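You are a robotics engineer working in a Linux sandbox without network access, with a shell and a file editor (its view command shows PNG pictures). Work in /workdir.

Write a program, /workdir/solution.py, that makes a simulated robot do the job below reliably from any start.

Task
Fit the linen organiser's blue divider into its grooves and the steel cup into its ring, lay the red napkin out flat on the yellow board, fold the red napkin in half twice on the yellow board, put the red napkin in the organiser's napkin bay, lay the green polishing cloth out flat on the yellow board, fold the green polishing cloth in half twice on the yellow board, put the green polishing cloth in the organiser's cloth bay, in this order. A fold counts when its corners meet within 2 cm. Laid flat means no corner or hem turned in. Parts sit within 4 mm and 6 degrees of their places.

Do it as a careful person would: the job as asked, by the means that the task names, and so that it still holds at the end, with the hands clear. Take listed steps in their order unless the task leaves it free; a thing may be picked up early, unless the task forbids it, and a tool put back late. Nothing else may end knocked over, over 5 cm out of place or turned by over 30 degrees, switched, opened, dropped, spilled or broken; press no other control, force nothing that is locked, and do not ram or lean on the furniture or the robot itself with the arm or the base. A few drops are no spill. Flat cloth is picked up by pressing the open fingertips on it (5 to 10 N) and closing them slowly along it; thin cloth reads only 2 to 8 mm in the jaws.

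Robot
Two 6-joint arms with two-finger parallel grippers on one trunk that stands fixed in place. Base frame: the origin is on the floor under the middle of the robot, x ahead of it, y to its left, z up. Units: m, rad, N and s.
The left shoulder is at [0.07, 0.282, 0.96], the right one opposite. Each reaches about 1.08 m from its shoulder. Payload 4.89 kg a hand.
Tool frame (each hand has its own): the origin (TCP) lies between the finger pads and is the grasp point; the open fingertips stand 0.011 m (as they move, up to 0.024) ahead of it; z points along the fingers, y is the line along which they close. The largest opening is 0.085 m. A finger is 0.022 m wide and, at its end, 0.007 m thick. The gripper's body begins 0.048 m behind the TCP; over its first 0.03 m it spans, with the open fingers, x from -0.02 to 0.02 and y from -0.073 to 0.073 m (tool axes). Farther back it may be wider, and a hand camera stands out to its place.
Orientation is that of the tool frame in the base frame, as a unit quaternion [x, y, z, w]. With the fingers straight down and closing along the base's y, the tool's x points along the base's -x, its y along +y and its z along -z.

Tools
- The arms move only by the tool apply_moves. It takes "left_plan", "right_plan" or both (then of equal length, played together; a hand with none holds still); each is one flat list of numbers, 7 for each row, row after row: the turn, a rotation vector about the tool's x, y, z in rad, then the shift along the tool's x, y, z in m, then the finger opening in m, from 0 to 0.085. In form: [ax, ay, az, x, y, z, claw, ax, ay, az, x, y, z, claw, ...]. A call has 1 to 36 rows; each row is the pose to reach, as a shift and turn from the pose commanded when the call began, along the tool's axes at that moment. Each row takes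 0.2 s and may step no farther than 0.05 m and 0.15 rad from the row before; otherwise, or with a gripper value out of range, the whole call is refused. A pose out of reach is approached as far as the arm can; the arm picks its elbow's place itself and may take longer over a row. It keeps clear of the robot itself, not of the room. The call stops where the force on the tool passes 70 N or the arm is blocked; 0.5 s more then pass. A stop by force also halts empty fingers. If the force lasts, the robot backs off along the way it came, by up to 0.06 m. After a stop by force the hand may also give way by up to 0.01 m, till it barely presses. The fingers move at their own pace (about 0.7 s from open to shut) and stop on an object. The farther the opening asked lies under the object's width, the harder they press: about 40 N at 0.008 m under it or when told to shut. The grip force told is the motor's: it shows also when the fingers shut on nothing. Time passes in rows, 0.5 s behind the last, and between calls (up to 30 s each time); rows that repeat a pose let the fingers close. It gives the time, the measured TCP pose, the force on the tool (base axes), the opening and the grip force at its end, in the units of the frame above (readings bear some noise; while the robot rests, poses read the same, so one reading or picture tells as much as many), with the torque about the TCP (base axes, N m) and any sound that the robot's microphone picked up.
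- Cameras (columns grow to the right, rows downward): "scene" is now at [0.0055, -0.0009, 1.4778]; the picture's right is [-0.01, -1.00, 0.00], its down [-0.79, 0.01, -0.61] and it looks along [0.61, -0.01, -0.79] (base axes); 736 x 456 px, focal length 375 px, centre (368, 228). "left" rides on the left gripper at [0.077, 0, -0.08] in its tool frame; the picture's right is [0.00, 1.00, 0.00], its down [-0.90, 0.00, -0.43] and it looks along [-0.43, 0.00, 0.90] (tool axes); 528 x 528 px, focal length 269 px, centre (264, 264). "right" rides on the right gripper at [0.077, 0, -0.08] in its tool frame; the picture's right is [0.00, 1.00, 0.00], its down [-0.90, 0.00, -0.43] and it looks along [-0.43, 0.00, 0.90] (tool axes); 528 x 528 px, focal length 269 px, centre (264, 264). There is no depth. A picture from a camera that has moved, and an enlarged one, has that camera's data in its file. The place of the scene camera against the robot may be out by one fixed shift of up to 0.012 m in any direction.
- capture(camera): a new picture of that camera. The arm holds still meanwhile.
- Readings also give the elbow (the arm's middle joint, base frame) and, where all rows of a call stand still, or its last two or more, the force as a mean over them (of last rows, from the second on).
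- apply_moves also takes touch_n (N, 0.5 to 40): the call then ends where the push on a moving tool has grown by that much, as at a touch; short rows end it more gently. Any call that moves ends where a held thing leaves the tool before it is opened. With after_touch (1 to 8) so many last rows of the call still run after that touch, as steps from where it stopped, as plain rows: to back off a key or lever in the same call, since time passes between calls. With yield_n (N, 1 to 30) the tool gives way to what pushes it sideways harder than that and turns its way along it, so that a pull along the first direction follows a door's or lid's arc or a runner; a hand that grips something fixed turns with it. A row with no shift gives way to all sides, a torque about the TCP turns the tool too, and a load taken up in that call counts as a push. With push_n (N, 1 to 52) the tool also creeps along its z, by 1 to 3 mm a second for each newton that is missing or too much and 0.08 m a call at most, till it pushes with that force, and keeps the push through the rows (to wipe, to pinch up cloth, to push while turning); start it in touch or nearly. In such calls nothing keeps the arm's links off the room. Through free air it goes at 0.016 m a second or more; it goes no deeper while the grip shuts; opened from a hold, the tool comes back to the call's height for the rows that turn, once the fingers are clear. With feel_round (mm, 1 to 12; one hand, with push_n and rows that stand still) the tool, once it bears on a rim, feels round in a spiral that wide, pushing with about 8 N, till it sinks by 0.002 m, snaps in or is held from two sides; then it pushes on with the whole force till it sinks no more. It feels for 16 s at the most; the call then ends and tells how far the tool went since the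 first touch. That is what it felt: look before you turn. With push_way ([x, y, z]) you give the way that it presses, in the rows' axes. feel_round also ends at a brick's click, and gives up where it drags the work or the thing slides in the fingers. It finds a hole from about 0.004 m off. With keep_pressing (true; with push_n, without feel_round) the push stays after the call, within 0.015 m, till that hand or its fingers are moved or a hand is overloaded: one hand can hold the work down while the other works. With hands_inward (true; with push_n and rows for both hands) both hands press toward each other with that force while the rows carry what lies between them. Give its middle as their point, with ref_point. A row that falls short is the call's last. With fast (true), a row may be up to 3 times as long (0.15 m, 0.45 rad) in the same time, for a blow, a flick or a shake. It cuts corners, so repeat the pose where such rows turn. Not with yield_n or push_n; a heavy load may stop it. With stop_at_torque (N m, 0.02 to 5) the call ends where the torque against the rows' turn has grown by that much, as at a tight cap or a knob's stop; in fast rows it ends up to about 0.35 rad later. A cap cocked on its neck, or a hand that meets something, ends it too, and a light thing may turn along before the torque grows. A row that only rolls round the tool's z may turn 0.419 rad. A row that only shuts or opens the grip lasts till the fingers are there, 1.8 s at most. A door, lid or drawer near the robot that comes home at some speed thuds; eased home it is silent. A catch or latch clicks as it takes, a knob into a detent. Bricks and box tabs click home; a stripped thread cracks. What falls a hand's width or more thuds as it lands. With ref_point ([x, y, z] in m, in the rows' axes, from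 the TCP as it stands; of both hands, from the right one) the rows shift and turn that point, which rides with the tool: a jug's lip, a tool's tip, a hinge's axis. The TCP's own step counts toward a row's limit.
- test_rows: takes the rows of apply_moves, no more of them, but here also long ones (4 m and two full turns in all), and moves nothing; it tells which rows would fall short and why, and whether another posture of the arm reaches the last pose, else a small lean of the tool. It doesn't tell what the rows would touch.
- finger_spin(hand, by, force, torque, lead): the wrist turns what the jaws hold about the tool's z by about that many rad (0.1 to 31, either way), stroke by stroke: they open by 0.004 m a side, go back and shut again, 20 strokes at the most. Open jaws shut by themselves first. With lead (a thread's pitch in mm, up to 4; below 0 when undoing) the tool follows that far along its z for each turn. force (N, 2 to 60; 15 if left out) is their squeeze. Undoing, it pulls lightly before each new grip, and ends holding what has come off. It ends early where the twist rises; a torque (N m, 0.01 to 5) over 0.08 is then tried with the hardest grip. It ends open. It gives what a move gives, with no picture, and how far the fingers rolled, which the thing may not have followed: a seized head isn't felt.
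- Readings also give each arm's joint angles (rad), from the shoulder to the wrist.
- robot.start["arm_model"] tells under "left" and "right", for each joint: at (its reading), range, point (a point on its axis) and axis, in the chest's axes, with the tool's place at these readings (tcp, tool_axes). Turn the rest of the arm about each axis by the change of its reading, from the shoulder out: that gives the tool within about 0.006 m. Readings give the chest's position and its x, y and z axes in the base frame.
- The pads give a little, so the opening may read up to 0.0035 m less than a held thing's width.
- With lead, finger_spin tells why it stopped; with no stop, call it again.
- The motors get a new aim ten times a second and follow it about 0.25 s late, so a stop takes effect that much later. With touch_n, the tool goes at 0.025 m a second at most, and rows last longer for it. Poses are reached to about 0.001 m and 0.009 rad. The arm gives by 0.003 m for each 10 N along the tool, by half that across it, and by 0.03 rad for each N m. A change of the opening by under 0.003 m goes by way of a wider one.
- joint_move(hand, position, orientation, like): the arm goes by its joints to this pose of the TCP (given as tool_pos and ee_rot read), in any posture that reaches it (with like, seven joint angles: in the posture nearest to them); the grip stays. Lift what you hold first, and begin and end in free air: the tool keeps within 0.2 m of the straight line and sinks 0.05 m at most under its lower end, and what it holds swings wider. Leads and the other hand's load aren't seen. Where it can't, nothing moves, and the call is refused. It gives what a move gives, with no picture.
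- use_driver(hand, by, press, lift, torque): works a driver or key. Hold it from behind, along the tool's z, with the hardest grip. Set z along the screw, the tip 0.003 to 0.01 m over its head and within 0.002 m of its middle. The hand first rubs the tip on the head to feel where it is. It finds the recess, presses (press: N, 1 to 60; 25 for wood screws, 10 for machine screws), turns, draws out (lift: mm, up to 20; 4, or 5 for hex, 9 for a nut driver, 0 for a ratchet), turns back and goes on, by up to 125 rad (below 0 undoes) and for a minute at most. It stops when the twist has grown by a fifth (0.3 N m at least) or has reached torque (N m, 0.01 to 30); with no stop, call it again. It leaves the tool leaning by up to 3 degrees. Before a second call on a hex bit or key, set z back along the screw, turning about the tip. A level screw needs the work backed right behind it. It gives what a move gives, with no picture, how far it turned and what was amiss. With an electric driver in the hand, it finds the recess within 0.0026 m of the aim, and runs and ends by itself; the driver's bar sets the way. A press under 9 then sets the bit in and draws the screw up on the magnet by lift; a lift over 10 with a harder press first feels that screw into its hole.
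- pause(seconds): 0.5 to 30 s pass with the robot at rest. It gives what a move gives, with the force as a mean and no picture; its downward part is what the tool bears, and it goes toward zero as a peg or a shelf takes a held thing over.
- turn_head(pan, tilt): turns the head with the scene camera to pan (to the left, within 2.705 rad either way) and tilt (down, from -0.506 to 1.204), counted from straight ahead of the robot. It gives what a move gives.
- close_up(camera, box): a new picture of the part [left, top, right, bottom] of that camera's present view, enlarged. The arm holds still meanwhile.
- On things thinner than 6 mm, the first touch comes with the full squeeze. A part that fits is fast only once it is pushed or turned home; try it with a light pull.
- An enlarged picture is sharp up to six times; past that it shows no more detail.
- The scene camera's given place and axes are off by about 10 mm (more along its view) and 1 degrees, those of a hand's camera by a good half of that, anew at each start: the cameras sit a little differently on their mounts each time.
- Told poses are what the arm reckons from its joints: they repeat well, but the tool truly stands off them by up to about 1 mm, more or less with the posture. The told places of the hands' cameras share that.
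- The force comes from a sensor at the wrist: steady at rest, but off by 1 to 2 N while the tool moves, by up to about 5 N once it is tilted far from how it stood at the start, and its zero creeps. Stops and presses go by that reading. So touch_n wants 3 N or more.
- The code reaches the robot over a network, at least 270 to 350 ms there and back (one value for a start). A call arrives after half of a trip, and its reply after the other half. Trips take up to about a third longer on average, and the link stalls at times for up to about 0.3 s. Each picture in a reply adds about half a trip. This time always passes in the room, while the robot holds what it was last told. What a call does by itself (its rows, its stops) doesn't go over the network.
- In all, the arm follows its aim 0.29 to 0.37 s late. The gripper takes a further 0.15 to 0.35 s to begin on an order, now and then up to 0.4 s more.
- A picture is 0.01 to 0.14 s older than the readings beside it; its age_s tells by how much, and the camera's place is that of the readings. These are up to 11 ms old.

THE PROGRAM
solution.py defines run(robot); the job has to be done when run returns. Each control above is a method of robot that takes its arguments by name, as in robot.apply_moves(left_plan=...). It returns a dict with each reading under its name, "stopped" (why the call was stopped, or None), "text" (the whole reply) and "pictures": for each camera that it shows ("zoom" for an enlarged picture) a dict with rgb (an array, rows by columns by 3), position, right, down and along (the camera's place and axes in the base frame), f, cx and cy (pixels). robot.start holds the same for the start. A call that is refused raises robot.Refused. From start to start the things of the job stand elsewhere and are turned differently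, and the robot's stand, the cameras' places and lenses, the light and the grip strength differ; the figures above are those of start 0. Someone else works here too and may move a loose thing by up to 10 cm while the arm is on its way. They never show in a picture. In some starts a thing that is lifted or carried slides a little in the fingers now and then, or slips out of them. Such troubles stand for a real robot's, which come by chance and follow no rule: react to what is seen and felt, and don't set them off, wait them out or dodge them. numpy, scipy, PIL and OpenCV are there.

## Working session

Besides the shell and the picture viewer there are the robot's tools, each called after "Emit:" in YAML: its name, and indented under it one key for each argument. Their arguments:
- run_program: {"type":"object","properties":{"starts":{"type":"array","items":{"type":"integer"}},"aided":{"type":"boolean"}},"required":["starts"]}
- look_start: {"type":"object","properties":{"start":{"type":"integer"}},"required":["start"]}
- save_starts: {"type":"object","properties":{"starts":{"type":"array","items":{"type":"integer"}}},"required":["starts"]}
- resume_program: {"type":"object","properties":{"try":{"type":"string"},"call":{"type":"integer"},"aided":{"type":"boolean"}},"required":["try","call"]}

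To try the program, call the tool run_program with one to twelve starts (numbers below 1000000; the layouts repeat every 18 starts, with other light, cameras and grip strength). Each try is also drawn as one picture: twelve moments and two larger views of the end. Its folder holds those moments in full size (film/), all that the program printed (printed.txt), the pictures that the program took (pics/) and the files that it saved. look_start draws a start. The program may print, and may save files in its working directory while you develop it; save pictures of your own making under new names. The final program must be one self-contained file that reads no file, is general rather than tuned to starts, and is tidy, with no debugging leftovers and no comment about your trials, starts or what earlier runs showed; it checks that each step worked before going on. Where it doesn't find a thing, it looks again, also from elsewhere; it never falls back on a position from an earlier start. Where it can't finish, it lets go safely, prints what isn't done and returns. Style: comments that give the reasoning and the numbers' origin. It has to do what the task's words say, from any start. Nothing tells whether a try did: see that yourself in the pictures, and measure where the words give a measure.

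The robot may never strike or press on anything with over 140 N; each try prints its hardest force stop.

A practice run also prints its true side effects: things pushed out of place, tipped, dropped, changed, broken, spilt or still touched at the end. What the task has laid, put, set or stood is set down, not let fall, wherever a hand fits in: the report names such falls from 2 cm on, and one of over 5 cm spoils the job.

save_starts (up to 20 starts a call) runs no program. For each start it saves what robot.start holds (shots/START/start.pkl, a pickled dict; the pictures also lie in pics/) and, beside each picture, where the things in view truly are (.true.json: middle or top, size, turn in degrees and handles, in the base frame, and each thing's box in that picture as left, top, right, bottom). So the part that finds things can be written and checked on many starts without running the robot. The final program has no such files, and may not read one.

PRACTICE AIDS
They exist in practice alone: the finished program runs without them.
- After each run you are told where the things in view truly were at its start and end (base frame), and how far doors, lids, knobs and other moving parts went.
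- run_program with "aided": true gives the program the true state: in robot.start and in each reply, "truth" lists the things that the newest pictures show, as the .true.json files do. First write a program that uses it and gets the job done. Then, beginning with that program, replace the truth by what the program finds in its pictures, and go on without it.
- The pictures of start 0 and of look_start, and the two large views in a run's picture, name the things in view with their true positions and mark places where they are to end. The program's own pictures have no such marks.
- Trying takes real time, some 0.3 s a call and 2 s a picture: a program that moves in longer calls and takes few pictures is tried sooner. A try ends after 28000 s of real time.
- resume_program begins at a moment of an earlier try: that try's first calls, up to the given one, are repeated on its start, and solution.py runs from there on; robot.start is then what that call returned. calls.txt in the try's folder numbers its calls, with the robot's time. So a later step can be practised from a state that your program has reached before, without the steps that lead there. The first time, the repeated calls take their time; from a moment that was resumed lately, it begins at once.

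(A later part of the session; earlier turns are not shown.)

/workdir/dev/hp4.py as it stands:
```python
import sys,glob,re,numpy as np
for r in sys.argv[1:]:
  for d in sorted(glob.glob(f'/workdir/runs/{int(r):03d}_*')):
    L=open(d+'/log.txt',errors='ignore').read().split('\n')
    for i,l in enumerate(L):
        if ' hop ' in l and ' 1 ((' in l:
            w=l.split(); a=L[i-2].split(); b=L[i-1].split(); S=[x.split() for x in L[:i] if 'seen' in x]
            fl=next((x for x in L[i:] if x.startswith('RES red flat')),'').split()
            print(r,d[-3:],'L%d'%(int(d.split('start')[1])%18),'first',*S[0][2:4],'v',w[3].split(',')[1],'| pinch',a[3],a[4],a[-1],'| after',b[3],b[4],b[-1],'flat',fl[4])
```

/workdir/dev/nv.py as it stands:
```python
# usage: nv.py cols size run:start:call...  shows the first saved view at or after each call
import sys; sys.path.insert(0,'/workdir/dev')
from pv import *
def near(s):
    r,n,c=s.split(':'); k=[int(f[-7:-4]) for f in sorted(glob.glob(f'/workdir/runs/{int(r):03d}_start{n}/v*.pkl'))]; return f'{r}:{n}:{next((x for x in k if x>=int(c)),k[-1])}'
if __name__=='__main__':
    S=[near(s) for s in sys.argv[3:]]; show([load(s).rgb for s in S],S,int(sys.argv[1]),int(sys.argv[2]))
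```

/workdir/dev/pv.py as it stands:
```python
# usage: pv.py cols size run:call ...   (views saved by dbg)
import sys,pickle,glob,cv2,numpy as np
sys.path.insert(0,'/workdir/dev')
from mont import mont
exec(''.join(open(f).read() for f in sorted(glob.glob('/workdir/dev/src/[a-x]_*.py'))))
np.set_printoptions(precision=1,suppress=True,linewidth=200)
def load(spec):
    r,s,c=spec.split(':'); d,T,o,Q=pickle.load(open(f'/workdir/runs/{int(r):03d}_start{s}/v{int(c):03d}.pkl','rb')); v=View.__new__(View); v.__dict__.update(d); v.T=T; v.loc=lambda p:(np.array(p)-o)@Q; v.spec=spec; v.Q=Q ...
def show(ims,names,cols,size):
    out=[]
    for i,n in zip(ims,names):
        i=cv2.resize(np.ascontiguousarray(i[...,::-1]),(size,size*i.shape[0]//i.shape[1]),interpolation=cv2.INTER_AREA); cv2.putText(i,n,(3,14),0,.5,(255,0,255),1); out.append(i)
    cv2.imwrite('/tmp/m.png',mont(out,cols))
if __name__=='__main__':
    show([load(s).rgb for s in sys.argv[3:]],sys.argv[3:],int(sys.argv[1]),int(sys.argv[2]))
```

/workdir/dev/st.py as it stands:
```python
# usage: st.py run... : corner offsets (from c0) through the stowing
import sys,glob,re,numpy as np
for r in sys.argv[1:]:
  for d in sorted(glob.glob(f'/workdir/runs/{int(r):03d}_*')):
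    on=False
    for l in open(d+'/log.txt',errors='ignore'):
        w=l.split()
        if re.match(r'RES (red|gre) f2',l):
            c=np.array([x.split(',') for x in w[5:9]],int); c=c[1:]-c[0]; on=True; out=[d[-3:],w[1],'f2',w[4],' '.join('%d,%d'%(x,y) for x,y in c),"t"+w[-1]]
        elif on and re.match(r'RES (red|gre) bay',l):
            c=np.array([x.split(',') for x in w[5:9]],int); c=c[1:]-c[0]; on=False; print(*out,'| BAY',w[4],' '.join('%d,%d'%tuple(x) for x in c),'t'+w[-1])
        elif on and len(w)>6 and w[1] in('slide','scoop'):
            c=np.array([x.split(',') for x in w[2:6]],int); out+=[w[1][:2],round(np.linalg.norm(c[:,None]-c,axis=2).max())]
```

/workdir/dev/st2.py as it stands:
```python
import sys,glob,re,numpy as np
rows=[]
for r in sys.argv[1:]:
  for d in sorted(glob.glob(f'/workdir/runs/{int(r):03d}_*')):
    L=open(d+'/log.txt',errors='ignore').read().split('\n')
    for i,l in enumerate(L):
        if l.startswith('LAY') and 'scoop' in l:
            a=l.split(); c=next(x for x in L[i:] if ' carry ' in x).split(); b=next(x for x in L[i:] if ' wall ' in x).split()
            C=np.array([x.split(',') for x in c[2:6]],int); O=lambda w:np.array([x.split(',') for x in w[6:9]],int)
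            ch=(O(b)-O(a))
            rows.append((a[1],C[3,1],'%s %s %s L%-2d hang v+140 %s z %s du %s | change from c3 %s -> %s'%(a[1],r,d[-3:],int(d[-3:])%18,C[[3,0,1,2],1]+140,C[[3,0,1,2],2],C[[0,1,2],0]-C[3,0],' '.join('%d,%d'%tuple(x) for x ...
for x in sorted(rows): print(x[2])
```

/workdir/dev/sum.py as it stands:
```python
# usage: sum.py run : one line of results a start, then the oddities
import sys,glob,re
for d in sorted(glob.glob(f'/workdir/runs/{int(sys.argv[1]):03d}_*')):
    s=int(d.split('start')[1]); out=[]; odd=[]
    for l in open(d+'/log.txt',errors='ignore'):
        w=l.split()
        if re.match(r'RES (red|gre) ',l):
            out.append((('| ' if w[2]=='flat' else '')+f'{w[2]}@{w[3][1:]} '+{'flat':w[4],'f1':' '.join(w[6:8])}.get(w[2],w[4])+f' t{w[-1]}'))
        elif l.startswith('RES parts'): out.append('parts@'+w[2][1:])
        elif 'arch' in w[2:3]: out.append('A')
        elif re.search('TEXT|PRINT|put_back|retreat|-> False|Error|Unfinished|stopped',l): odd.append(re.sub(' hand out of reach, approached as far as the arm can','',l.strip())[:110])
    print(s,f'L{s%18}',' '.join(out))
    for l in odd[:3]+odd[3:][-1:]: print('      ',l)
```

```bash
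cd /workdir/dev; python3 sum.py 90; python3 st.py 90; python3 hp4.py 90; grep -h "gap after" ../runs/090*/log.txt
```

```text
180 L0 parts@127 | flat@160 244 t6 f1@187 -2,2 -1,2 t16 f2@206 11 t30 bay@230 14 t30 | flat@261 255 t8 f1@288 -1,-2 -4,5 t16 f2@307 13 t28 bay@336 12 t28
188 L8 parts@133 | flat@170 248 t5 f1@197 -3,0 -3,0 t16 f2@216 7 t28 bay@240 13 t33 | flat@270 256 t9 f1@297 -4,-1 -6,-2 t18 f2@316 10 t30 bay@345 10 t28
       c88 TEXT left: row 3 (row 3: joint 3 at its end (1 is at the shoulder); short by 0.01 m and 0.0 rad)
       c340 TEXT right: row 23 (row 23: joint 3 at its end (1 is at the shoulder); short by 0.013 m and 0.035 rad)
200 L2 parts@126 | flat@158 247 t3 f1@185 -1,-4 -2,-1 t15 f2@204 6 t25 bay@228 12 t23 | flat@253 255 t7 f1@280 -1,-3 -8,2 t16 f2@299 9 t29 bay@328 10 t27
202 L4 parts@140 | flat@166 248 t4 f1@193 -1,0 -2,1 t16 f2@212 9 t37 bay@236 12 t31 | flat@261 253 t9 f1@288 1,-4 -4,3 t16 f2@307 11 t26 bay@336 7 t26
       c82 TEXT stopped in row 13 (left hand): the held thing left the tool; the commanded pose is now the measured o
205 L7 parts@154 | flat@187 248 t5 f1@214 0,-3 -1,1 t16 f2@233 11 t30 bay@257 12 t27 | flat@282 256 t7 f1@309 1,-4 -4,6 t16 f2@328 14 t34 bay@357 16 t27
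       c39 TEXT left: row 11 (row 11: joint 3 at its end (1 is at the shoulder); short by 0.009 m and 0.0 rad)
       c106 TEXT stopped in row 11 (right hand): the held thing left the tool; the commanded pose is now the measured
206 L8 parts@123 | flat@160 250 t3 f1@187 -2,-2 -3,0 t14 f2@206 9 t23 bay@230 11 t22 | flat@255 252 t7 f1@282 0,-1 -4,2 t16 f2@301 15 t41 bay@330 26 t36
       c325 TEXT right: row 23 (row 23: joint 3 at its end (1 is at the shoulder); short by 0.015 m and 0.052 rad)
208 L10 parts@126 | flat@159 246 t7 f1@186 -1,-1 -3,-1 t16 f2@205 10 t40 bay@229 12 t32 | flat@254 252 t9 f1@281 -4,1 -8,-1 t17 f2@300 10 t26 bay@329 11 t25
       c324 TEXT right: row 23 (row 23: joint 3 at its end (1 is at the shoulder); short by 0.011 m and 0.035 rad)
211 L13 parts@151 | flat@184 246 t6 f1@211 -4,-1 -2,-2 t15 f2@230 16 t39 bay@254 73 t30 | flat@279 256 t6 f1@306 2,-6 -3,3 t16 f2@325 10 t26 bay@354 11 t25
       c107 TEXT stopped in row 7 (left hand): the held thing left the tool; the commanded pose is now the measured o
214 L16 parts@126 | flat@163 248 t4 f1@190 -1,0 -2,2 t16 f2@209 10 t35 bay@233 15 t32 | flat@263 258 t4 f1@290 -1,-5 -2,-4 t15 f2@309 9 t24 bay@338 13 t24
       c222 TEXT right: row 19 (row 19: the arm would meet the robot's body; short by 0.017 m and 0.0 rad)
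       c224 TEXT right: row 8 (row 8: the arm would meet the robot's body; short by 0.003 m and 0.0 rad)
       c328 TEXT right: row 19 (row 19: the arm would meet the robot's body; short by 0.008 m and 0.0 rad)
       c330 TEXT right: row 8 (row 8: the arm would meet the robot's body; short by 0.004 m and 0.0 rad)
215 L17 parts@108 | flat@141 249 t6 f1@168 1,-4 -1,4 t16 f2@187 9 t35 bay@211 10 t31 | flat@241 259 t7 f1@268 -1,-4 -2,-1 t17 f2@287 10 t43 bay@316 16 t43
216 L0 parts@146 | flat@179 246 t7 f1@206 -1,-1 -1,0 t16 f2@225 7 t32 bay@249 14 t30 | flat@280 255 t8 f1@307 -1,-4 -6,0 t15 f2@326 9 t25 bay@355 10 t23
       c103 TEXT stopped in row 8 (right hand): the held thing left the tool; the commanded pose is now the measured 
217 L1 parts@128 | flat@154 248 t3 f1@181 1,-2 -3,3 t15 f2@200 7 t33 bay@224 8 t30 | flat@249 255 t9 f1@276 1,-4 -1,4 t16 f2@295 13 t34 bay@324 18 t29
180 red f2 11 7,2 6,-1 -1,-2 t30 sl 11 sc 11 | BAY 14 3,-11 -6,-6 -8,-3 t30
180 gre f2 13 11,6 7,4 2,-1 t28 sl 13 sl 13 sc 12 | BAY 12 11,3 6,-2 7,-1 t28
188 red f2 7 6,0 5,-4 1,-4 t28 sl 7 sc 11 | BAY 13 0,-12 -9,-7 -11,-5 t33
188 gre f2 10 6,0 9,0 1,-5 t30 sl 9 sl 8 sc 10 | BAY 10 7,0 5,-8 5,-7 t28
200 red f2 6 1,-1 2,-5 4,-3 t25 sl 6 sc 10 | BAY 12 -1,-5 -9,-4 -11,-3 t23
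200 gre f2 9 10,-2 7,-2 3,-3 t29 sl 10 sl 10 sc 10 | BAY 10 10,-1 3,-8 7,-3 t27
202 red f2 9 7,4 5,3 1,-3 t37 sl 9 sc 8 | BAY 12 2,-6 -2,-2 -8,0 t31
202 gre f2 11 9,5 7,3 5,1 t26 sl 9 sl 10 sc 8 | BAY 7 7,1 4,-4 5,-1 t26
205 red f2 11 8,-3 7,-8 5,-1 t30 sl 12 sc 13 | BAY 12 -2,-9 -8,-7 -2,-4 t27
205 gre f2 14 13,6 7,5 4,0 t34 sl 14 sl 13 sc 12 | BAY 16 7,2 -7,-8 5,-2 t27
206 red f2 9 6,5 6,3 4,-4 t23 sl 8 sc 9 | BAY 11 4,-6 -2,-8 -7,-3 t22
206 gre f2 15 12,9 9,8 3,-2 t41 sl 13 sl 14 sc 10 | BAY 26 6,2 -2,-7 13,-23 t36
208 red f2 10 6,3 4,2 2,-2 t40 sl 10 sc 10 | BAY 12 4,-5 -2,1 -6,0 t32
208 gre f2 10 4,2 7,2 1,-5 t26 sl 10 sl 9 sc 6 | BAY 11 9,2 9,-3 11,-3 t25
211 red f2 16 5,10 6,8 1,-5 t39 sl 15 sc 12 | BAY 73 0,6 -39,38 -57,44 t30
211 gre f2 10 6,8 5,5 6,-1 t26 sl 11 sl 10 sc 7 | BAY 11 6,3 2,-2 12,-1 t25
214 red f2 10 10,2 8,1 2,-3 t35 sl 9 sc 9 | BAY 15 4,-13 0,-6 -8,-5 t32
214 gre f2 9 5,-1 7,-3 7,-1 t24 sl 9 sl 10 sc 10 | BAY 13 11,2 10,-7 8,-3 t24
215 red f2 9 8,4 4,3 4,1 t35 sl 8 sc 6 | BAY 10 2,-5 -4,2 -6,-2 t31
215 gre f2 10 7,7 5,5 4,-3 t43 sl 10 sl 11 sc 7 | BAY 16 4,2 0,-5 15,-1 t43
216 red f2 7 7,1 5,-1 1,-3 t32 sl 7 sc 9 | BAY 14 0,-9 -7,-4 -9,1 t30
216 gre f2 9 8,-1 7,-4 4,-3 t25 sl 9 sl 9 sc 9 | BAY 10 10,2 8,-6 6,-3 t23
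217 red f2 7 6,4 3,4 3,0 t33 sl 6 sc 7 | BAY 8 2,-2 -3,5 -6,-2 t30
217 gre f2 13 12,6 6,1 6,1 t34 sl 13 sl 13 sc 11 | BAY 18 9,1 -5,-11 7,-2 t29
90 180 L0 first -174,-180 -123,19 v -25.0 | pinch -204,-186,-79 -147,-58,4 3.7 | after -85,-188,-66 -35,-18,5 7 flat 244
90 188 L8 first -173,-189 -157,11 v -25.0 | pinch -169,-184,-65 -150,-34,3 1.9 | after -59,-186,-49 -59,22,2 17 flat 248
90 205 L7 first -181,-182 -134,24 v -25.0 | pinch -196,-188,-65 -145,-43,12 2.0 | after -91,-194,-60 -45,7,2 21 flat 248
90 206 L8 first -171,-189 -155,37 v -25.0 | pinch -170,-187,-66 -153,-32,5 1.9 | after -61,-191,-54 -53,16,0 2 flat 250
90 208 L10 first -119,-180 -144,57 v -18.9 | pinch -112,-184,-49 -157,-21,11 2.0 | after -10,-191,-29 -50,33,5 9 flat 246
90 211 L13 first -169,-181 -148,30 v -25.0 | pinch -165,-186,-66 -161,-71,22 2.4 | after -67,-190,-64 -50,5,1 4 flat 246
90 214 L16 first -170,-191 -161,-10 v -32.0 | pinch -164,-187,-73 -161,-41,6 2.5 | after -54,-187,-68 -67,3,2 12 flat 248
90 215 L17 first -172,-177 -166,17 v -25.0 | pinch -175,-185,-64 -159,-29,-1 2.4 | after -62,-190,-59 -63,11,2 3 flat 249
90 216 L0 first -175,-181 -124,18 v -25.0 | pinch -205,-191,-64 -148,-36,9 2.0 | after -109,-191,-62 -40,1,4 28 flat 246
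     gap after grip 0.0048
     gap after grip 0.0068
     gap after grip 0.0047
     gap after grip 0.0108
     gap after grip 0.0048
     gap after grip 0.0073
```

```bash
cd /workdir/dev; cp -r src src_ctx14a; grep -h -A9 "RES red f2" ../runs/090_start211/log.txt | cut -c1-140; grep -h -A11 "RES gre f2" ../runs/090_start206/log.txt | cut -c1-160; python3 st2.py 90; python3 nv.py 3 480 90:211:230 90:211:241 90:211:254 90:206:301 90:206:316 90:206:330
```

```text
RES red f2 c230 16 -3,-3 2,7 3,5 -2,-8 top 39
  c240 slide 23,-86,2 29,-77,2 29,-79,5 24,-91,1 top 28
     seen 13,-201 139,-201 154,-76 30,-75
     gap after grip 0.0108
  c246 scoop 21,-91,2 23,-84,2 22,-88,5 22,-96,1 top 36
LAY red - scoop c246 12 -1,4 1,12 -1,8 end 90
  c247 carry 27,-138,78 30,-135,76 29,-132,84 30,-139,86 top 203
LAY red 0 wall c249 76 44,60 38,60 6,21 end 89
RES red bay c254 73 24,-22 24,-16 -15,16 -33,22 top 30
     seen -407,19 -169,7 -143,262 -417,251
RES gre f2 c301 15 -6,-4 6,5 3,4 -3,-6 top 41
  c311 slide 25,-81,2 35,-73,1 33,-75,2 28,-84,0 top 32
     seen 13,-209 150,-208 170,-78 34,-74
  c317 slide 20,-71,2 31,-63,1 28,-64,2 23,-74,0 top 24
     seen -4,-197 141,-201 165,-68 21,-70
     gap after grip 0.0068
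  c323 scoop 21,-73,2 27,-69,2 21,-77,3 23,-76,0 top 28 r 6.8
LAY gre - scoop c323 9 -3,3 4,6 -2,-1 end 105
  c324 carry 14,-147,72 20,-133,73 16,-132,84 32,-152,69 top 196 r 3.4
     c325 TEXT right hand out of reach, approached as far as the arm can: row 23 (row 23: joint 3 at its end (1 is at the shoulder); short by 0.015 m and 0.052 
LAY gre 0 wall c326 27 -13,24 -7,25 -14,17 end 81
RES gre bay c330 26 -4,7 2,9 -6,0 9,-16 top 36
gre 90 216 L0  hang v+140 [-13  -2  11  13] z [55 62 65 75] du [-28 -21 -24] | change from c3 -2,2 3,5 0,5 -> 11
gre 90 200 L2  hang v+140 [-12  -7  10   9] z [59 62 68 76] du [-11 -10 -16] | change from c3 -3,1 -2,1 -4,1 -> 10
gre 90 206 L8  hang v+140 [-12  -7   7   8] z [69 72 73 84] du [-18 -12 -16] | change from c3 -10,21 -11,19 -12,18 -> 27
gre 90 188 L8  hang v+140 [-9 -2  9 13] z [58 56 61 71] du [-6 -6 -8] | change from c3 -5,4 -4,4 -7,4 -> 9
gre 90 202 L4  hang v+140 [-9 -7 14 14] z [57 65 67 76] du [-20 -18 -24] | change from c3 -2,2 -1,2 -2,3 -> 7
gre 90 208 L10 hang v+140 [-3 -3 12 19] z [60 62 64 71] du [-17 -14 -19] | change from c3 -11,-2 -4,0 -6,2 -> 11
gre 90 214 L16 hang v+140 [-1 -1 10 14] z [62 69 74 82] du [-24 -16 -14] | change from c3 -1,2 5,5 1,2 -> 12
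gre 90 205 L7  hang v+140 [ 6 12 16 14] z [68 70 71 86] du [ -8   2 -14] | change from c3 -1,2 -4,0 -10,-5 -> 17
gre 90 211 L13 hang v+140 [ 9  2 14 14] z [66 71 70 79] du [-17 -13 -16] | change from c3 -4,1 -4,0 -4,2 -> 11
gre 90 180 L0  hang v+140 [10 15 17 19] z [64 67 68 79] du [-7  1 -8] | change from c3 -3,1 -3,0 -4,2 -> 12
gre 90 217 L1  hang v+140 [10 12 18 17] z [63 68 69 83] du [-12  -4 -15] | change from c3 -1,2 -3,0 -8,-6 -> 18
gre 90 215 L17 hang v+140 [14 17 19 20] z [72 72 73 84] du [ -9  -6 -11] | change from c3 -12,0 -12,-2 -13,-2 -> 16
red 90 214 L16 hang v+140 [-3 -2  8 21] z [76 75 82 89] du [-2  2 -5] | change from c3 -5,5 -1,10 -5,7 -> 15
red 90 215 L17 hang v+140 [-3  2  6 11] z [73 77 79 89] du [-11  -7 -15] | change from c3 1,6 -1,7 -4,6 -> 9
red 90 188 L8  hang v+140 [-2  7 19 24] z [69 70 76 85] du [-14 -12 -14] | change from c3 -3,7 4,8 1,10 -> 14
red 90 216 L0  hang v+140 [-1  6 14 20] z [74 78 81 90] du [-17  -8 -12] | change from c3 2,8 3,8 2,8 -> 13
red 90 211 L13 hang v+140 [1 2 5 8] z [86 78 76 84] du [-3  0 -1] | change from c3 45,56 37,48 7,13 -> 76
red 90 208 L10 hang v+140 [ 2  3 13 20] z [78 77 78 89] du [-4  3 -1] | change from c3 2,3 2,5 -1,5 -> 11
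red 90 202 L4  hang v+140 [ 7  8 13 16] z [80 79 78 87] du [-3  6  2] | change from c3 0,4 1,4 0,3 -> 12
red 90 217 L1  hang v+140 [ 7  3 15 14] z [74 76 78 86] du [ -6  -6 -14] | change from c3 2,5 -3,3 -5,1 -> 9
red 90 180 L0  hang v+140 [ 9 18 17 22] z [79 80 82 90] du [ 0 10  6] | change from c3 -5,7 0,10 -3,8 -> 14
red 90 205 L7  hang v+140 [13 19 17 23] z [75 76 82 89] du [-5  0  1] | change from c3 0,1 2,4 2,4 -> 12
red 90 206 L8  hang v+140 [13 15 17 19] z [83 80 78 87] du [-3  4  7] | change from c3 1,3 2,4 1,6 -> 11
red 90 200 L2  hang v+140 [21 22 23 26] z [79 77 82 89] du [-4 -1  1] | change from c3 1,9 3,11 3,14 -> 12
```

View /tmp/m.png

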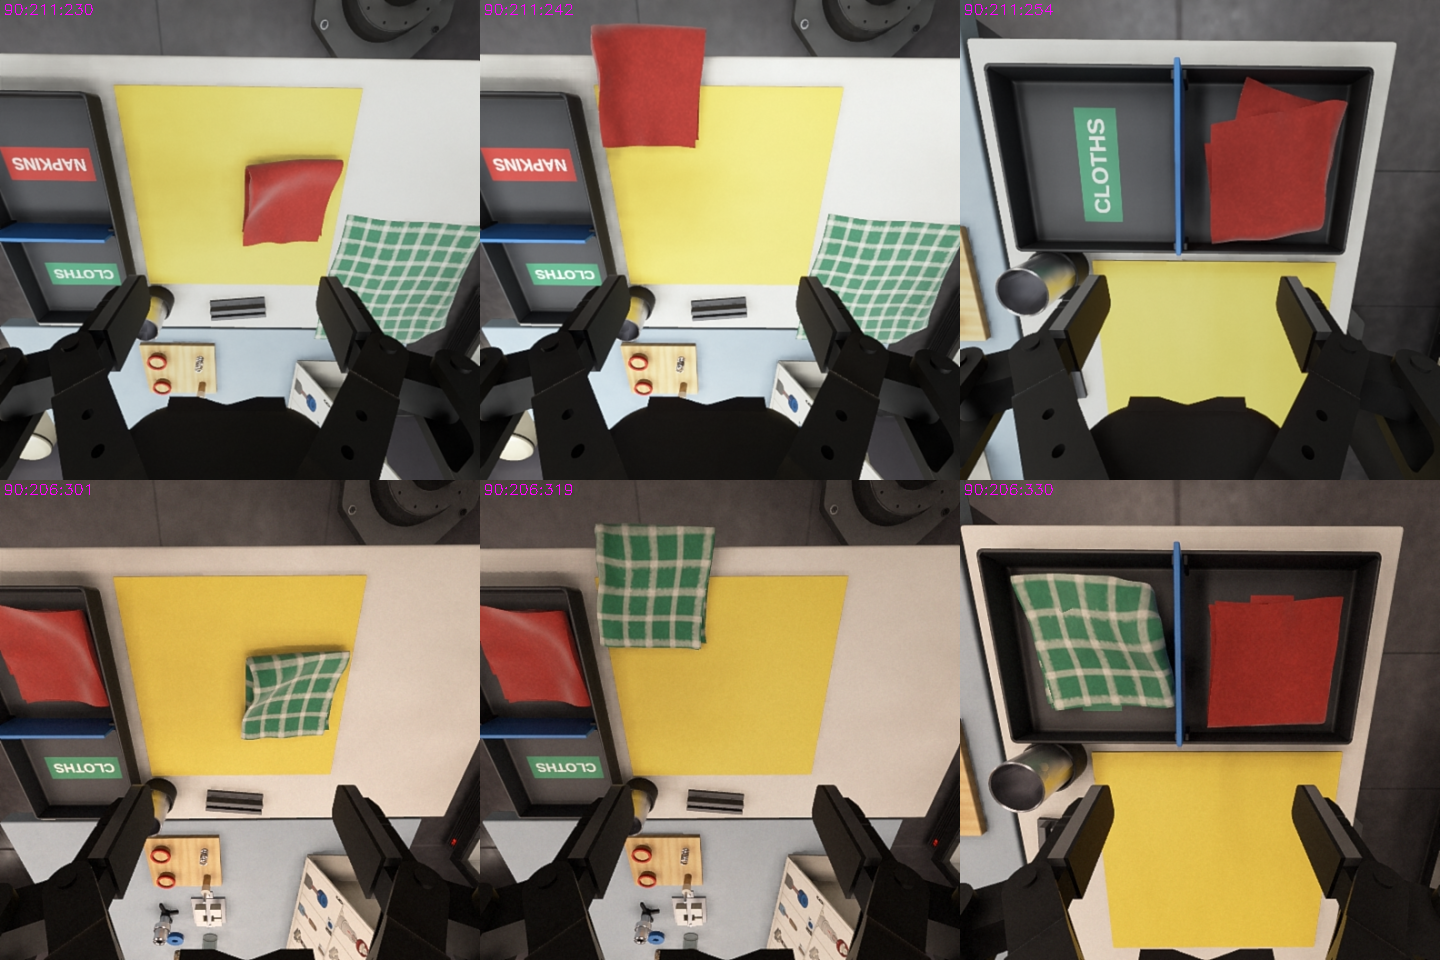

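```bash
cd /workdir/dev; ls; wc -l src/*.py; cat mk.sh; cat src/f_cloths.py
```

```text
both.py
cal0.py
cal1.py
cal2.py
colours.py
crop.py
dbg.py
e1.py
e10.py
e11.py
e12.py
e2.py
e3.py
e4.py
e5.py
e6.py
e7.py
e8.py
e9.py
f1.py
f2.py
f2b.py
hooks.py
hp.py
hp2.py
hp3.py
hp4.py
kin.py
last.sh
lib0.py
lib1.py
lr.sh
lv.sh
lvn.sh
mk.sh
mont.py
nv.py
old_cloths.py
pk.py
plan.py
pv.py
queue
r1.py
reach.py
res.sh
rest.py
src
src_ctx10
src_ctx11
src_ctx12
src_ctx13
src_ctx14a
src_ctx7
src_ctx8
src_ctx9
st.py
st2.py
state
sum.py
t1.py
t2.py
t3.py
tab.py
tcal.py
tly.py
tst.py
tv1.py
tv2.py
tv3.py
tv4.py
use.sh
x0.py
x1.py
x10.py
x11.py
x12.py
x13.py
x14.py
x15.py
x16.py
x17.py
x18.py
x2.py
x20.py
x21.py
x22.py
x23.py
x24.py
x25.py
x26.py
x27.py
x3.py
x4.py
x5.py
x6.py
x7.py
x8.py
x9.py
   90 src/a_head.py
  175 src/b_motion.py
  229 src/c_vision.py
  149 src/d_eyes.py
  286 src/e_parts.py
  403 src/f_cloths.py
   33 src/g_run.py
 1365 total
#!/bin/bash
cd /workdir/dev; cat src/[a-x]_*.py "$@" > ../solution.py; python3 -m py_compile ../solution.py && echo ok
# ---------------------------------------------------------------- the cloths

def corners_of(outline, angle):
    """The outline's corners, by their sides in the turned frame: (-, -), (+, -), (+, +), (-, +).

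    Blur rounds a corner off by about a pixel, 2 mm, which is added again.
    """
    ways = np.array([-U - V, U - V, U + V, V - U]) @ spin(UP, angle).T
    return outline[(outline @ ways.T).argmax(0)] + ways * .002


def slant(outline, edge):
    """How far most of the outline is turned from the board's edges. What hangs off the table is left out."""
    chords = np.roll(outline, -12, 0) - np.roll(outline, 12, 0)
    chords = chords[(outline[:, 1] > edge + .005) & (outline[:, 0] > outline[:, 0].max() - .2)]
    return np.angle(np.sum((chords[:, 0] + 1j * chords[:, 1]) ** 4)) / 4


def pose_of(corners):
    """The middle of four corners, and how far their sides are turned."""
    sides = np.roll(corners, -1, 0) - corners
    return corners.mean(0), bearing(sides[0] - sides[2] + np.cross(sides[1] - sides[3], UP))


def measures(corners, length, width):
    """Whether the corners make this rectangle, to the 2 cm that the job allows."""
    sides = np.linalg.norm(np.roll(corners, -1, 0) - corners, axis=1)
    diagonals = np.linalg.norm(corners[:2] - corners[2:], axis=1)
    misses = np.r_[np.sort(sides) - [width, width, length, length], diagonals - np.hypot(length, width)]
    return np.abs(misses).max() < .025


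def short(claw):
    """How far the fingertips stand behind their shut place at this opening."""
    return TIP - np.interp(claw, (0, .02, .04, .06, OPEN), (TIP, .0237, .0222, .0185, .011))


def rolled(roll):
    """Tool axes with the fingers swung from straight down toward +v, closing in that same plane."""
    return spin(U, roll) @ heading(U)


class Cloths:
    """Lays out, folds and stows the cloths.

    A pinch leaves a lasting crease, which shortens the cloth and spoils the folds. So a cloth is
    slid till a hem sticks out over the table's edge, and is taken there with a finger on each face.
    """

    OVERHANG = .022     # a longer hem droops too steeply to be scooped up
    BITE = .019         # how much of it comes between the pads
    SPOT = np.array([.015, -.005, 0])   # where an open cloth lies: all on the board, and far from the other one
    # A folded-over layer settles aside as it is let go, the thicker green one more. These (u, v) aims make up for it.
    FIRST_AIM = {'red': (-.003, .002), 'green': (-.009, .002)}
    SECOND_AIM = {'red': (.002, -.002), 'green': (.006, -.002)}
    # The way that a packet is drawn into its bay, from v. For the cloth bay, the cup bars the other one.
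    STOW_TURN = {'red': -np.pi / 2, 'green': 0.}

    def __init__(self, hands, eyes):
        self.hands, self.eyes = hands, eyes
        self.view = None        # the last picture of the cloth in work
        self.outline = None     # its outline there
        self.corners = None     # and its corners

    def find(self, colour, first=RIGHT):
        """The cloth's outline. The right camera sees all of the board, the left one the table before it."""
        stations = {RIGHT: ((0, -.11, .34), V), LEFT: ((-.30, 0, .33), U)}
        for hand in sorted(HANDS, key=lambda hand: hand != first):
            self.hands.park(*set(HANDS) - {hand})
            self.view = self.eyes.look(hand, *stations[hand])
            outline = self.view.cloth(colour)
            if outline is not None:
                return outline
        raise Unfinished(f'the {colour} cloth was not found')

    def look(self, colour, first=RIGHT):
        self.outline = self.find(colour, first)
        self.corners = corners_of(self.outline, slant(self.outline, self.eyes.edge))
        return self.corners

    def alight(self, hand, point, R, claw):
        """Bring the open fingertips to 5 mm over a point of the cloth."""
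        hands = self.hands
        hands.park(*set(HANDS) - {hand})
        point = flat(point) + UP * (ground(point) - short(claw))
        hands.travel({hand: (point + UP * .08, R, claw)}, hold=0)
        hands.go({hand: [(point + UP * height, R, claw) for height in (.04, .025, .015, .009, .005)]}, hold=1)

    def rise(self, hand):
        self.hands.go({hand: (self.hands.pos(hand) + UP * .05, None, None)}, step=.025)

    def slide(self, hand, point, R, legs, claw=OPEN):
        """Press the open fingertips on a point, and draw the cloth along. Each leg is a place and a turn."""
        hands = self.hands
        self.alight(hand, point, R, claw)
        stops = [flat(hands.pos(hand))] * 4
        for place, angle in legs:
            change = np.r_[place[:2], angle] - stops[-1]
            rows = int(max(np.linalg.norm(change[:2]) / .012, abs(change[2]) / .06)) + 2
            stops += list(stops[-1] + np.outer(np.arange(1, rows + 1) / rows, change))
        stops += stops[-1:]
        for first in range(0, len(stops), 36):
            height = hands.pos(hand)[2]
            hands.play({hand: [(np.array([u, v, height]), spin(UP, angle) @ R, claw)
                               for u, v, angle in stops[first:first + 36]]}, push_n=7)
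        self.rise(hand)

    def scoop(self, hand, u, roll=1., claw=.06, droop=.028):
        """Take the hem that sticks out over the table's edge. True if the fingers hold it.

        Shut on straight, the drooping hem would buckle. So the lower finger first rises along the
        table's face till it carries the hem, and then stays where it is while the upper one comes down.
        """
        hands, R = self.hands, rolled(roll)

        def lower_tip(v, z, claw):
            tip = np.array([u, self.eyes.edge + v, TABLE + z])
            return tip + R[:, 2] * short(claw) + R[:, 1] * claw / 2, R, claw
        hands.travel({hand: lower_tip(-.028, -droop, claw)}, hold=0)
        hands.go({hand: lower_tip(-.004, -droop, claw)}, step=.01, hold=1)
        hands.go({hand: [lower_tip(-.004, 0, claw)] + [lower_tip(-.003, .001, left) for left in np.linspace(claw - .01, 0, int(claw / .0099))]},
                 step=.008, hold=1)
        hands.grip(0, hand)
        if hands.holds(hand):
            return True
        self.draw_out(hand)
        return False

    def draw_out(self, *holding):
        """Open a little, and draw the lower finger out from under the hem."""
        hands = self.hands
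        hands.grip(.012, *holding)
        back = {hand: -V * np.sign(hands.rot(hand)[1, 2]) for hand in holding}
        hands.go({hand: [(hands.pos(hand) + back[hand] * x + UP * z, None, None) for x, z in ((.03, .003), (.04, .04))]
                  for hand in holding}, step=.008)

    def carry(self, grips, stops, step=.02, hold=0):
        """Move the hands through stops of (v, z, roll), each one counted from its own point."""
        return self.hands.go({hand: [(point + [0, v, z], rolled(roll), None) for v, z, roll in stops]
                              for hand, point in grips.items()}, step=step, hold=hold)

    def make_room(self):
        """Draw the green cloth back if it reaches into the red one's place, as it may after freeing the cup."""
        outline, corner = self.find('green', LEFT), self.SPOT + (V - U) * (CLOTHS['red'] / 2 + .008)
        over = outline[outline[:, 1] < corner[1], 0].max(initial=-1) - corner[0]
        if over > 0:
            middle = outline.mean(0)
            self.slide(LEFT, middle, heading(U), [(middle - U * (over + .005), 0)])

    def sweep(self, side, first, last):
        """Press the left fingertips on the cloth, and move the one on this side by 4 mm a row. The other stays."""
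        point, R = self.hands.pos(LEFT), self.hands.rot(LEFT)
        claws = np.r_[[first] * 3, np.linspace(first, last, int(abs(last - first) / .004) + 1), [last] * 4]
        # The fingers are a row late. A row without any shift would wait for them, hence the 0.4 mm.
        self.hands.play({LEFT: [(point + R @ [.0004 * (row % 2), side * (late - first) / 2, short(late) - short(first)], R, claw)
                                for row, (late, claw) in enumerate(zip(np.r_[first, claws], claws))]}, push_n=7)

    def hop(self, point, angle, side, path):
        """Pinch a dart into the hem, and lift it along the path. True if the fingers had hold of it.

        The dart runs across the hem, so its crease shortens no layer of the folds.
        """
        hands, claw = self.hands, .05       # between fingers under 40 mm apart, the cloth may not buckle
        self.alight(LEFT, point - V * side * claw / 2, spin(UP, angle) @ heading(U), claw)
        self.sweep(side, claw, 0)
        hands.grip(0, LEFT)
        held = hands.holds(LEFT)
        if held:
            hands.go({LEFT: [(flat(hands.pos(LEFT)) + shift, None, None) for shift in path]}, step=.01, hold=1)
        self.sweep(side, 0, claw + .006)
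        self.rise(LEFT)
        return held

    def hang_out(self, corners, green):
        """Slide the red cloth toward the table's edge, till its inner corner is near v = 0.01. True if it was moved.

        Some 60 mm then hang down. Their weight keeps the hem taut as it passes the board's corner;
        that of 130 mm would draw the cloth off the table. `green` is the v where the other cloth begins.
        """
        edge = self.eyes.edge
        if corners[1, 1] < edge - .008:     # the outer corner hardly droops, so it tells where the inner one is
            out = min(.05, corners[1, 1] + CLOTHS['red'] - .01)
        elif corners[2, 1] > green + .015:
            out = min(.03, corners[2, 1] - .01)
        else:                               # the inner corner is hidden
            out = .025
        # The dart is made before the board's edge, and over 30 mm of hem ahead of it would turn under.
        back = np.clip(corners[2, 0] + BOARD[0] - .016, 0, .02)
        if out > .005:
            point = np.array([corners[:, 0].mean(), edge + out + .016, 0])
            self.slide(LEFT, point, heading(V), [(point - V * out - U * back, 0)])
        return out > .005

    def cross_edge(self, colour):
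        """Bring the +u hem up on the board, whose edge is a wall to it.

        A lifted dart clears some 80 mm of the hem to each side. The hem's outer end passes beside the
        board, so one dart near its inner end will do.
        """
        step, side = -BOARD[0], 1 if colour == 'red' else -1
        for attempt in range(4):
            corners, outline = self.look(colour, LEFT), self.outline
            angle = bearing(corners[2] - corners[1]) - np.pi / 2
            hem = outline[((outline - corners[1]) @ spin(UP, angle) @ U > -.014)
                          & (outline[:, 1] > corners[1, 1] + .02) & (np.abs(outline[:, 1]) < BOARD[1])]
            if hem[:, 0].min(initial=1) > step + .002:
                return
            if colour == 'red':     # the green cloth overlaps it, and must stay out of the pinch
                green = self.view.cloth('green')
                green = 1 if green is None else green[green[:, 0] > step - .05, 1].min(initial=1)
                if attempt == 0 and self.hang_out(corners, green):
                    continue
                v = min(np.clip(-.025, corners[2, 1] - .045, corners[2, 1] - .015), green - .012)
            else:
                v = corners[1, 1] + .015
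            # The dart is 18 mm behind the hem, but both fingers must stand on one side of the board's edge.
            u = hem[np.abs(hem[:, 1] - v + side * .025).argmin(), 0]
            u = (u if u > step + .035 else min(u, step - .025 * abs(angle))) - .018
            # The hem lands while it moves away from its inner corner, which then trails and cannot turn under.
            if colour == 'red':
                path = (0, .005, .055), (.06, .025, .055), (.095, .005, .012), (.10, .005, .004)
            else:
                far = max(step + .07 - u, .05)
                path = (0, -.005, .04), (far - .035, -.05, .04), (far - .005, -.035, .012), (far, -.035, .004)
            if self.hop(np.array([u, v, 0]), angle, side, path):
                return
        raise Unfinished(f"the {colour} cloth could not be lifted over the board's edge")

    def lay_out(self, colour):
        """Bring the open cloth to the middle of the board by stages, with a look after each.

        It is always pulled by its leading hem. Pushed or turned while a hem hangs off the table, it would buckle.
        """
        size, step, edge, hand = CLOTHS[colour], -BOARD[0], self.eyes.edge, LEFT
        if colour == 'red':
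            self.make_room()
        self.cross_edge(colour)
        for _ in range(6):
            corners = self.look(colour, hand)
            angle = bearing(corners[2] - corners[1]) - np.pi / 2
            middle, ahead, hand = corners.mean(0), spin(UP, angle) @ U, RIGHT
            lead = corners[1:3].mean(0) - ahead * .025
            if middle[1] > .04:
                point = corners[:2].mean(0) + V * .035
                self.slide(LEFT, point, heading(V), [(point - V * (middle[1] + .01), 0)])
                hand = LEFT
            elif middle[0] > step + .08:
                middle, angle = pose_of(corners)
                if (np.abs(corners[:, :2]) < BOARD - .002).all() and abs(angle) < .1:
                    if measures(corners, size, size) and cv2.contourArea(np.float32(self.outline[:, :2])) > .88 * size ** 2:
                        return
                    break
                if corners[:2, 1].min() < edge + .005:      # what hangs off the table is not seen
                    middle = corners[2:].mean(0) - spin(UP, angle) @ V * size / 2
                lead = unit(self.SPOT - middle) * min(.08, 2 * np.linalg.norm(self.SPOT - middle))
                self.slide(RIGHT, middle + lead, spin(UP, angle) @ heading(V), [(self.SPOT + lead @ spin(UP, angle), -angle)])
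            elif lead[0] < step + .015:
                self.slide(LEFT, lead - U * .05, heading(U), [(lead - U * .02, 0)])
                hand = LEFT
            else:
                self.slide(RIGHT, lead, spin(UP, angle) @ heading(U), [((self.SPOT[0] + size / 2 - .03, lead[1]), -.6 * angle)])
        raise Unfinished(f'the {colour} cloth would not lie flat on the board')

    def present(self, colour, u, quarters=0):
        """Turn the cloth, and slide it till its -v hem sticks out over the table's edge. Returns its corners."""
        hem, corners, turn = self.eyes.edge - self.OVERHANG, np.roll(self.corners, quarters, 0), quarters * np.pi / 2
        lengths = np.linalg.norm(corners[[3, 2]] - corners[:2], axis=1)
        packet = lengths.mean() < .2
        for _ in range(5):
            if packet:      # it stands out straight
                middle, angle = corners.mean(0), bearing(corners[1] - corners[0])
            else:           # its hem droops, so that is told by the far side
                corners[:2] = corners[[3, 2]] + [unit(side) * n for side, n in zip(corners[:2] - corners[[3, 2]], lengths)]
                middle, angle = pose_of(corners)
                if lengths.sum() < 1.3 * (np.linalg.norm(corners[::2] - corners[1::2], axis=1).sum()):
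                    angle = bearing(corners[1:3].sum(0) - corners[::3].sum(0))
            misses = corners[:2, 1] - hem
            if abs(corners[:2, 0].mean() - u) < .012 and abs(misses.mean()) < .005 and np.abs(misses).max() < .009:
                return corners
            end = np.array([u, hem, 0]) + (middle - corners[:2].mean(0)) @ spin(UP, angle)
            legs = [(0 * U, -angle)] if turn else []
            self.slide(RIGHT, middle, spin(UP, angle + turn) @ heading(V), legs + [(end, -angle)],
                       .05 if packet else OPEN)     # wider, a finger would land on the packet's raised fold
            corners, turn = self.look(colour), 0.
        raise Unfinished(f"the {colour} cloth's hem would not come to the table's edge")

    def retreat(self, colour):
        """After a missed scoop, slide the cloth back from the table's edge, to measure it anew."""
        middle = self.look(colour).mean(0)
        self.slide(RIGHT, middle, heading(V), [(middle * U, 0)])
        self.look(colour)

    def fold_once(self, colour):
        """Lift the cloth by two corners, lay its free hem down, and lay the held hem on that one."""
        hands, edge, size = self.hands, self.eyes.edge, CLOTHS[colour]
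        for _ in range(3):
            corners = self.present(colour, .01)
            grips = {LEFT: corners[0, 0] + .018, RIGHT: corners[1, 0] - .018}
            # This pose swings the right shoulder out of the place where the left wrist goes to scoop.
            hands.travel({RIGHT: (np.array([grips[RIGHT], .03, .15]), rolled(.9), .06)}, hold=0)
            if self.scoop(LEFT, grips[LEFT]):
                self.carry({LEFT: U * grips[LEFT]}, [(edge, .004, .5)])
                if self.scoop(RIGHT, grips[RIGHT]):
                    break
                self.draw_out(LEFT)
            self.retreat(colour)
        else:
            raise Unfinished(f'the {colour} cloth could not be taken by its corners')
        hang, hem = size - self.BITE, -size / 4
        points = {hand: U * (u - .007) for hand, u in grips.items()}       # the corners are to lie well on the yellow
        # Drawn in over the table's edge, the free hem is stroked backward and cannot turn under.
        self.carry(points, [(edge + .007, .03, .5), (-.12, .15, .4), (-.12, hang + .02, .3), (edge - .033, hang + .02, .3),
                            (edge - .033, hang - .035, .3)], hold=2)
        # The fold forms where the hands turn back, so they stop there and cut no corner.
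        self.carry(points, [(hem + .06, hang - .035, .3), (hem + .15, hang - .123, .3)], .013)
        self.carry(points, [(hem + .085, .07, .35)], .013, 2)
        # Each hand's camera now sees the free corner that it has to meet.
        shifts = {}
        for index, (hand, corner) in enumerate(zip(HANDS, corners)):
            outline = self.eyes.snap(hand).cloth(colour, (corner[0] - .15, hem - .05), (corner[0] + .15, hem + .08), 2000)
            free = np.array([corner[0], hem, 0]) if outline is None else corners_of(outline, 0)[index]
            shifts[hand] = (free - corner)[:2] + self.FIRST_AIM[colour]
        across = np.mean([shift[0] for shift in shifts.values()])
        hands.go({hand: [(np.array([grips[hand] + across, edge + shift[1] + v, z]), rolled(.9), None)
                         for v, z in ((.02, .035), (.003, .019))] for hand, shift in shifts.items()}, step=.01, hold=1)
        self.draw_out(*grips)
        if not measures(self.look(colour), size, size / 2):
            raise Unfinished(f"the {colour} cloth's first fold is not true")

    def fold_again(self, colour):
        """Carry one end of the strip over onto the other. If the strip hung, its two layers would splay."""
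        size, quarters = CLOTHS[colour], -1
        for _ in range(3):
            corners, quarters = self.present(colour, -.066, quarters), 0
            # Held off its middle, the end droops to one side and stays curled. Only the left hand
            # can roll over, and it reaches no farther than u = -0.058.
            grip = min(corners[:2, 0].mean() + .003, -.058)
            near = self.outline[np.abs(self.outline[:, 1] + BOARD[1] - .009) < .005, 0].min()
            self.hands.park(RIGHT)
            if self.scoop(LEFT, grip):
                across, along = self.SECOND_AIM[colour]
                start = self.eyes.edge - .003
                end = corners[3, 1] - (start - corners[0, 1]) + along
                # The arc is flatter than a half circle, so that it leaves the other end lying still.
                radius = (end - start) / 2
                self.carry({LEFT: U * grip}, [(start + radius * (1 - np.cos(angle)), .8 * radius * np.sin(angle), roll)
                                              for angle, roll in np.linspace((.3, 1.), (2.6, -.9), 9)], .015)
                self.carry({LEFT: U * (grip + corners[3, 0] - near + across)}, [(end, .019, -.9)], .01, 1)
                self.draw_out(LEFT)
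                self.look(colour)
                if np.abs(rectangle(self.outline)[2] - size / 2 - .01).max() < .028:      # its height enlarges it
                    return
            self.retreat(colour)
            if not measures(self.corners, size, size / 2):
                break
        raise Unfinished(f"the {colour} cloth's second fold is not true")

    def over_bay(self, colour, way, z, roll):
        """The right hand's goal, this far from a bay's middle toward the wall that the packet is drawn over."""
        turn = spin(UP, self.eyes.organiser[2] + self.STOW_TURN[colour])
        return self.eyes.in_organiser(BAYS[colour]) + turn @ [0, way, z], turn @ rolled(roll), None

    def lay_down(self, colour):
        """Draw the hanging packet in over its bay's far wall, which strokes the free hems backward.

        The wall is at 0.085, and the hems may hang 15 mm behind the fingertips. One that came down inside would turn under.
        """
        hands, goal, hang = self.hands, partial(self.over_bay, colour), CLOTHS[colour] / 2 - self.BITE
        lean = next((lean for lean in (.7, .9) if hands.reaches(RIGHT, *goal(.105, WALL + hang + .02, lean)[:2])), 1.1)
        hands.go({RIGHT: [goal(-.02, .18, .7), goal(.105, WALL + hang + .02, lean)]}, step=.02, hold=2)
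        middle = goal(0, 0, 0)[0]
        far = np.linalg.norm(flat(hands.pos(RIGHT)) - middle) - .002       # as far as the arm got
        hands.go({RIGHT: [goal(far, WALL + hang - .015, lean), goal(.03, WALL + .06, .7), goal(-.032, .042, .55)]},
                 step=.01, hold=1)

    def stow(self, colour):
        """Take the packet by the middle of its last fold, which keeps the layers in line, and lay it in its bay."""
        hands, edge = self.hands, self.eyes.edge
        self.eyes.find_organiser()
        for _ in range(3):
            grip = self.present(colour, .075)[:2, 0].mean()
            if self.scoop(RIGHT, grip, 1.2, OPEN, .015):
                break
            self.retreat(colour)
        else:
            raise Unfinished(f'the folded {colour} cloth could not be taken')
        self.carry({RIGHT: U * grip}, [(edge + .007, .03, 1.), (-.14, .18, .7)])
        self.lay_down(colour)
        # The lower finger stays nearly still as the hand opens, and is then drawn out along itself.
        hands.go({RIGHT: (hands.pos(RIGHT) + hands.rot(RIGHT)[:, 1] * .008, None, .024)}, hold=3)
        hands.go({RIGHT: [self.over_bay(colour, way, z, .55) for way, z in ((-.041, .072), (-.05, .12))]}, step=.008, hold=1)
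        if not self.stowed(colour, self.eyes.look(RIGHT, *self.eyes.OVER_BAYS)):
            raise Unfinished(f'the {colour} cloth does not lie folded in its bay')

    def stowed(self, colour, view):
        bay, half = self.eyes.in_organiser(BAYS[colour])[:2], CLOTHS[colour] / 2
        outline = view.cloth(colour, bay - .13, bay + .13)
        if outline is None:
            return False
        # Off the board, the pale border is added all round, and the packet's height enlarges it too.
        middle, _, size = rectangle(outline)
        return np.abs(middle[:2] - bay).max() < .04 and half - .03 < size[1] and size[0] < half + .065
```

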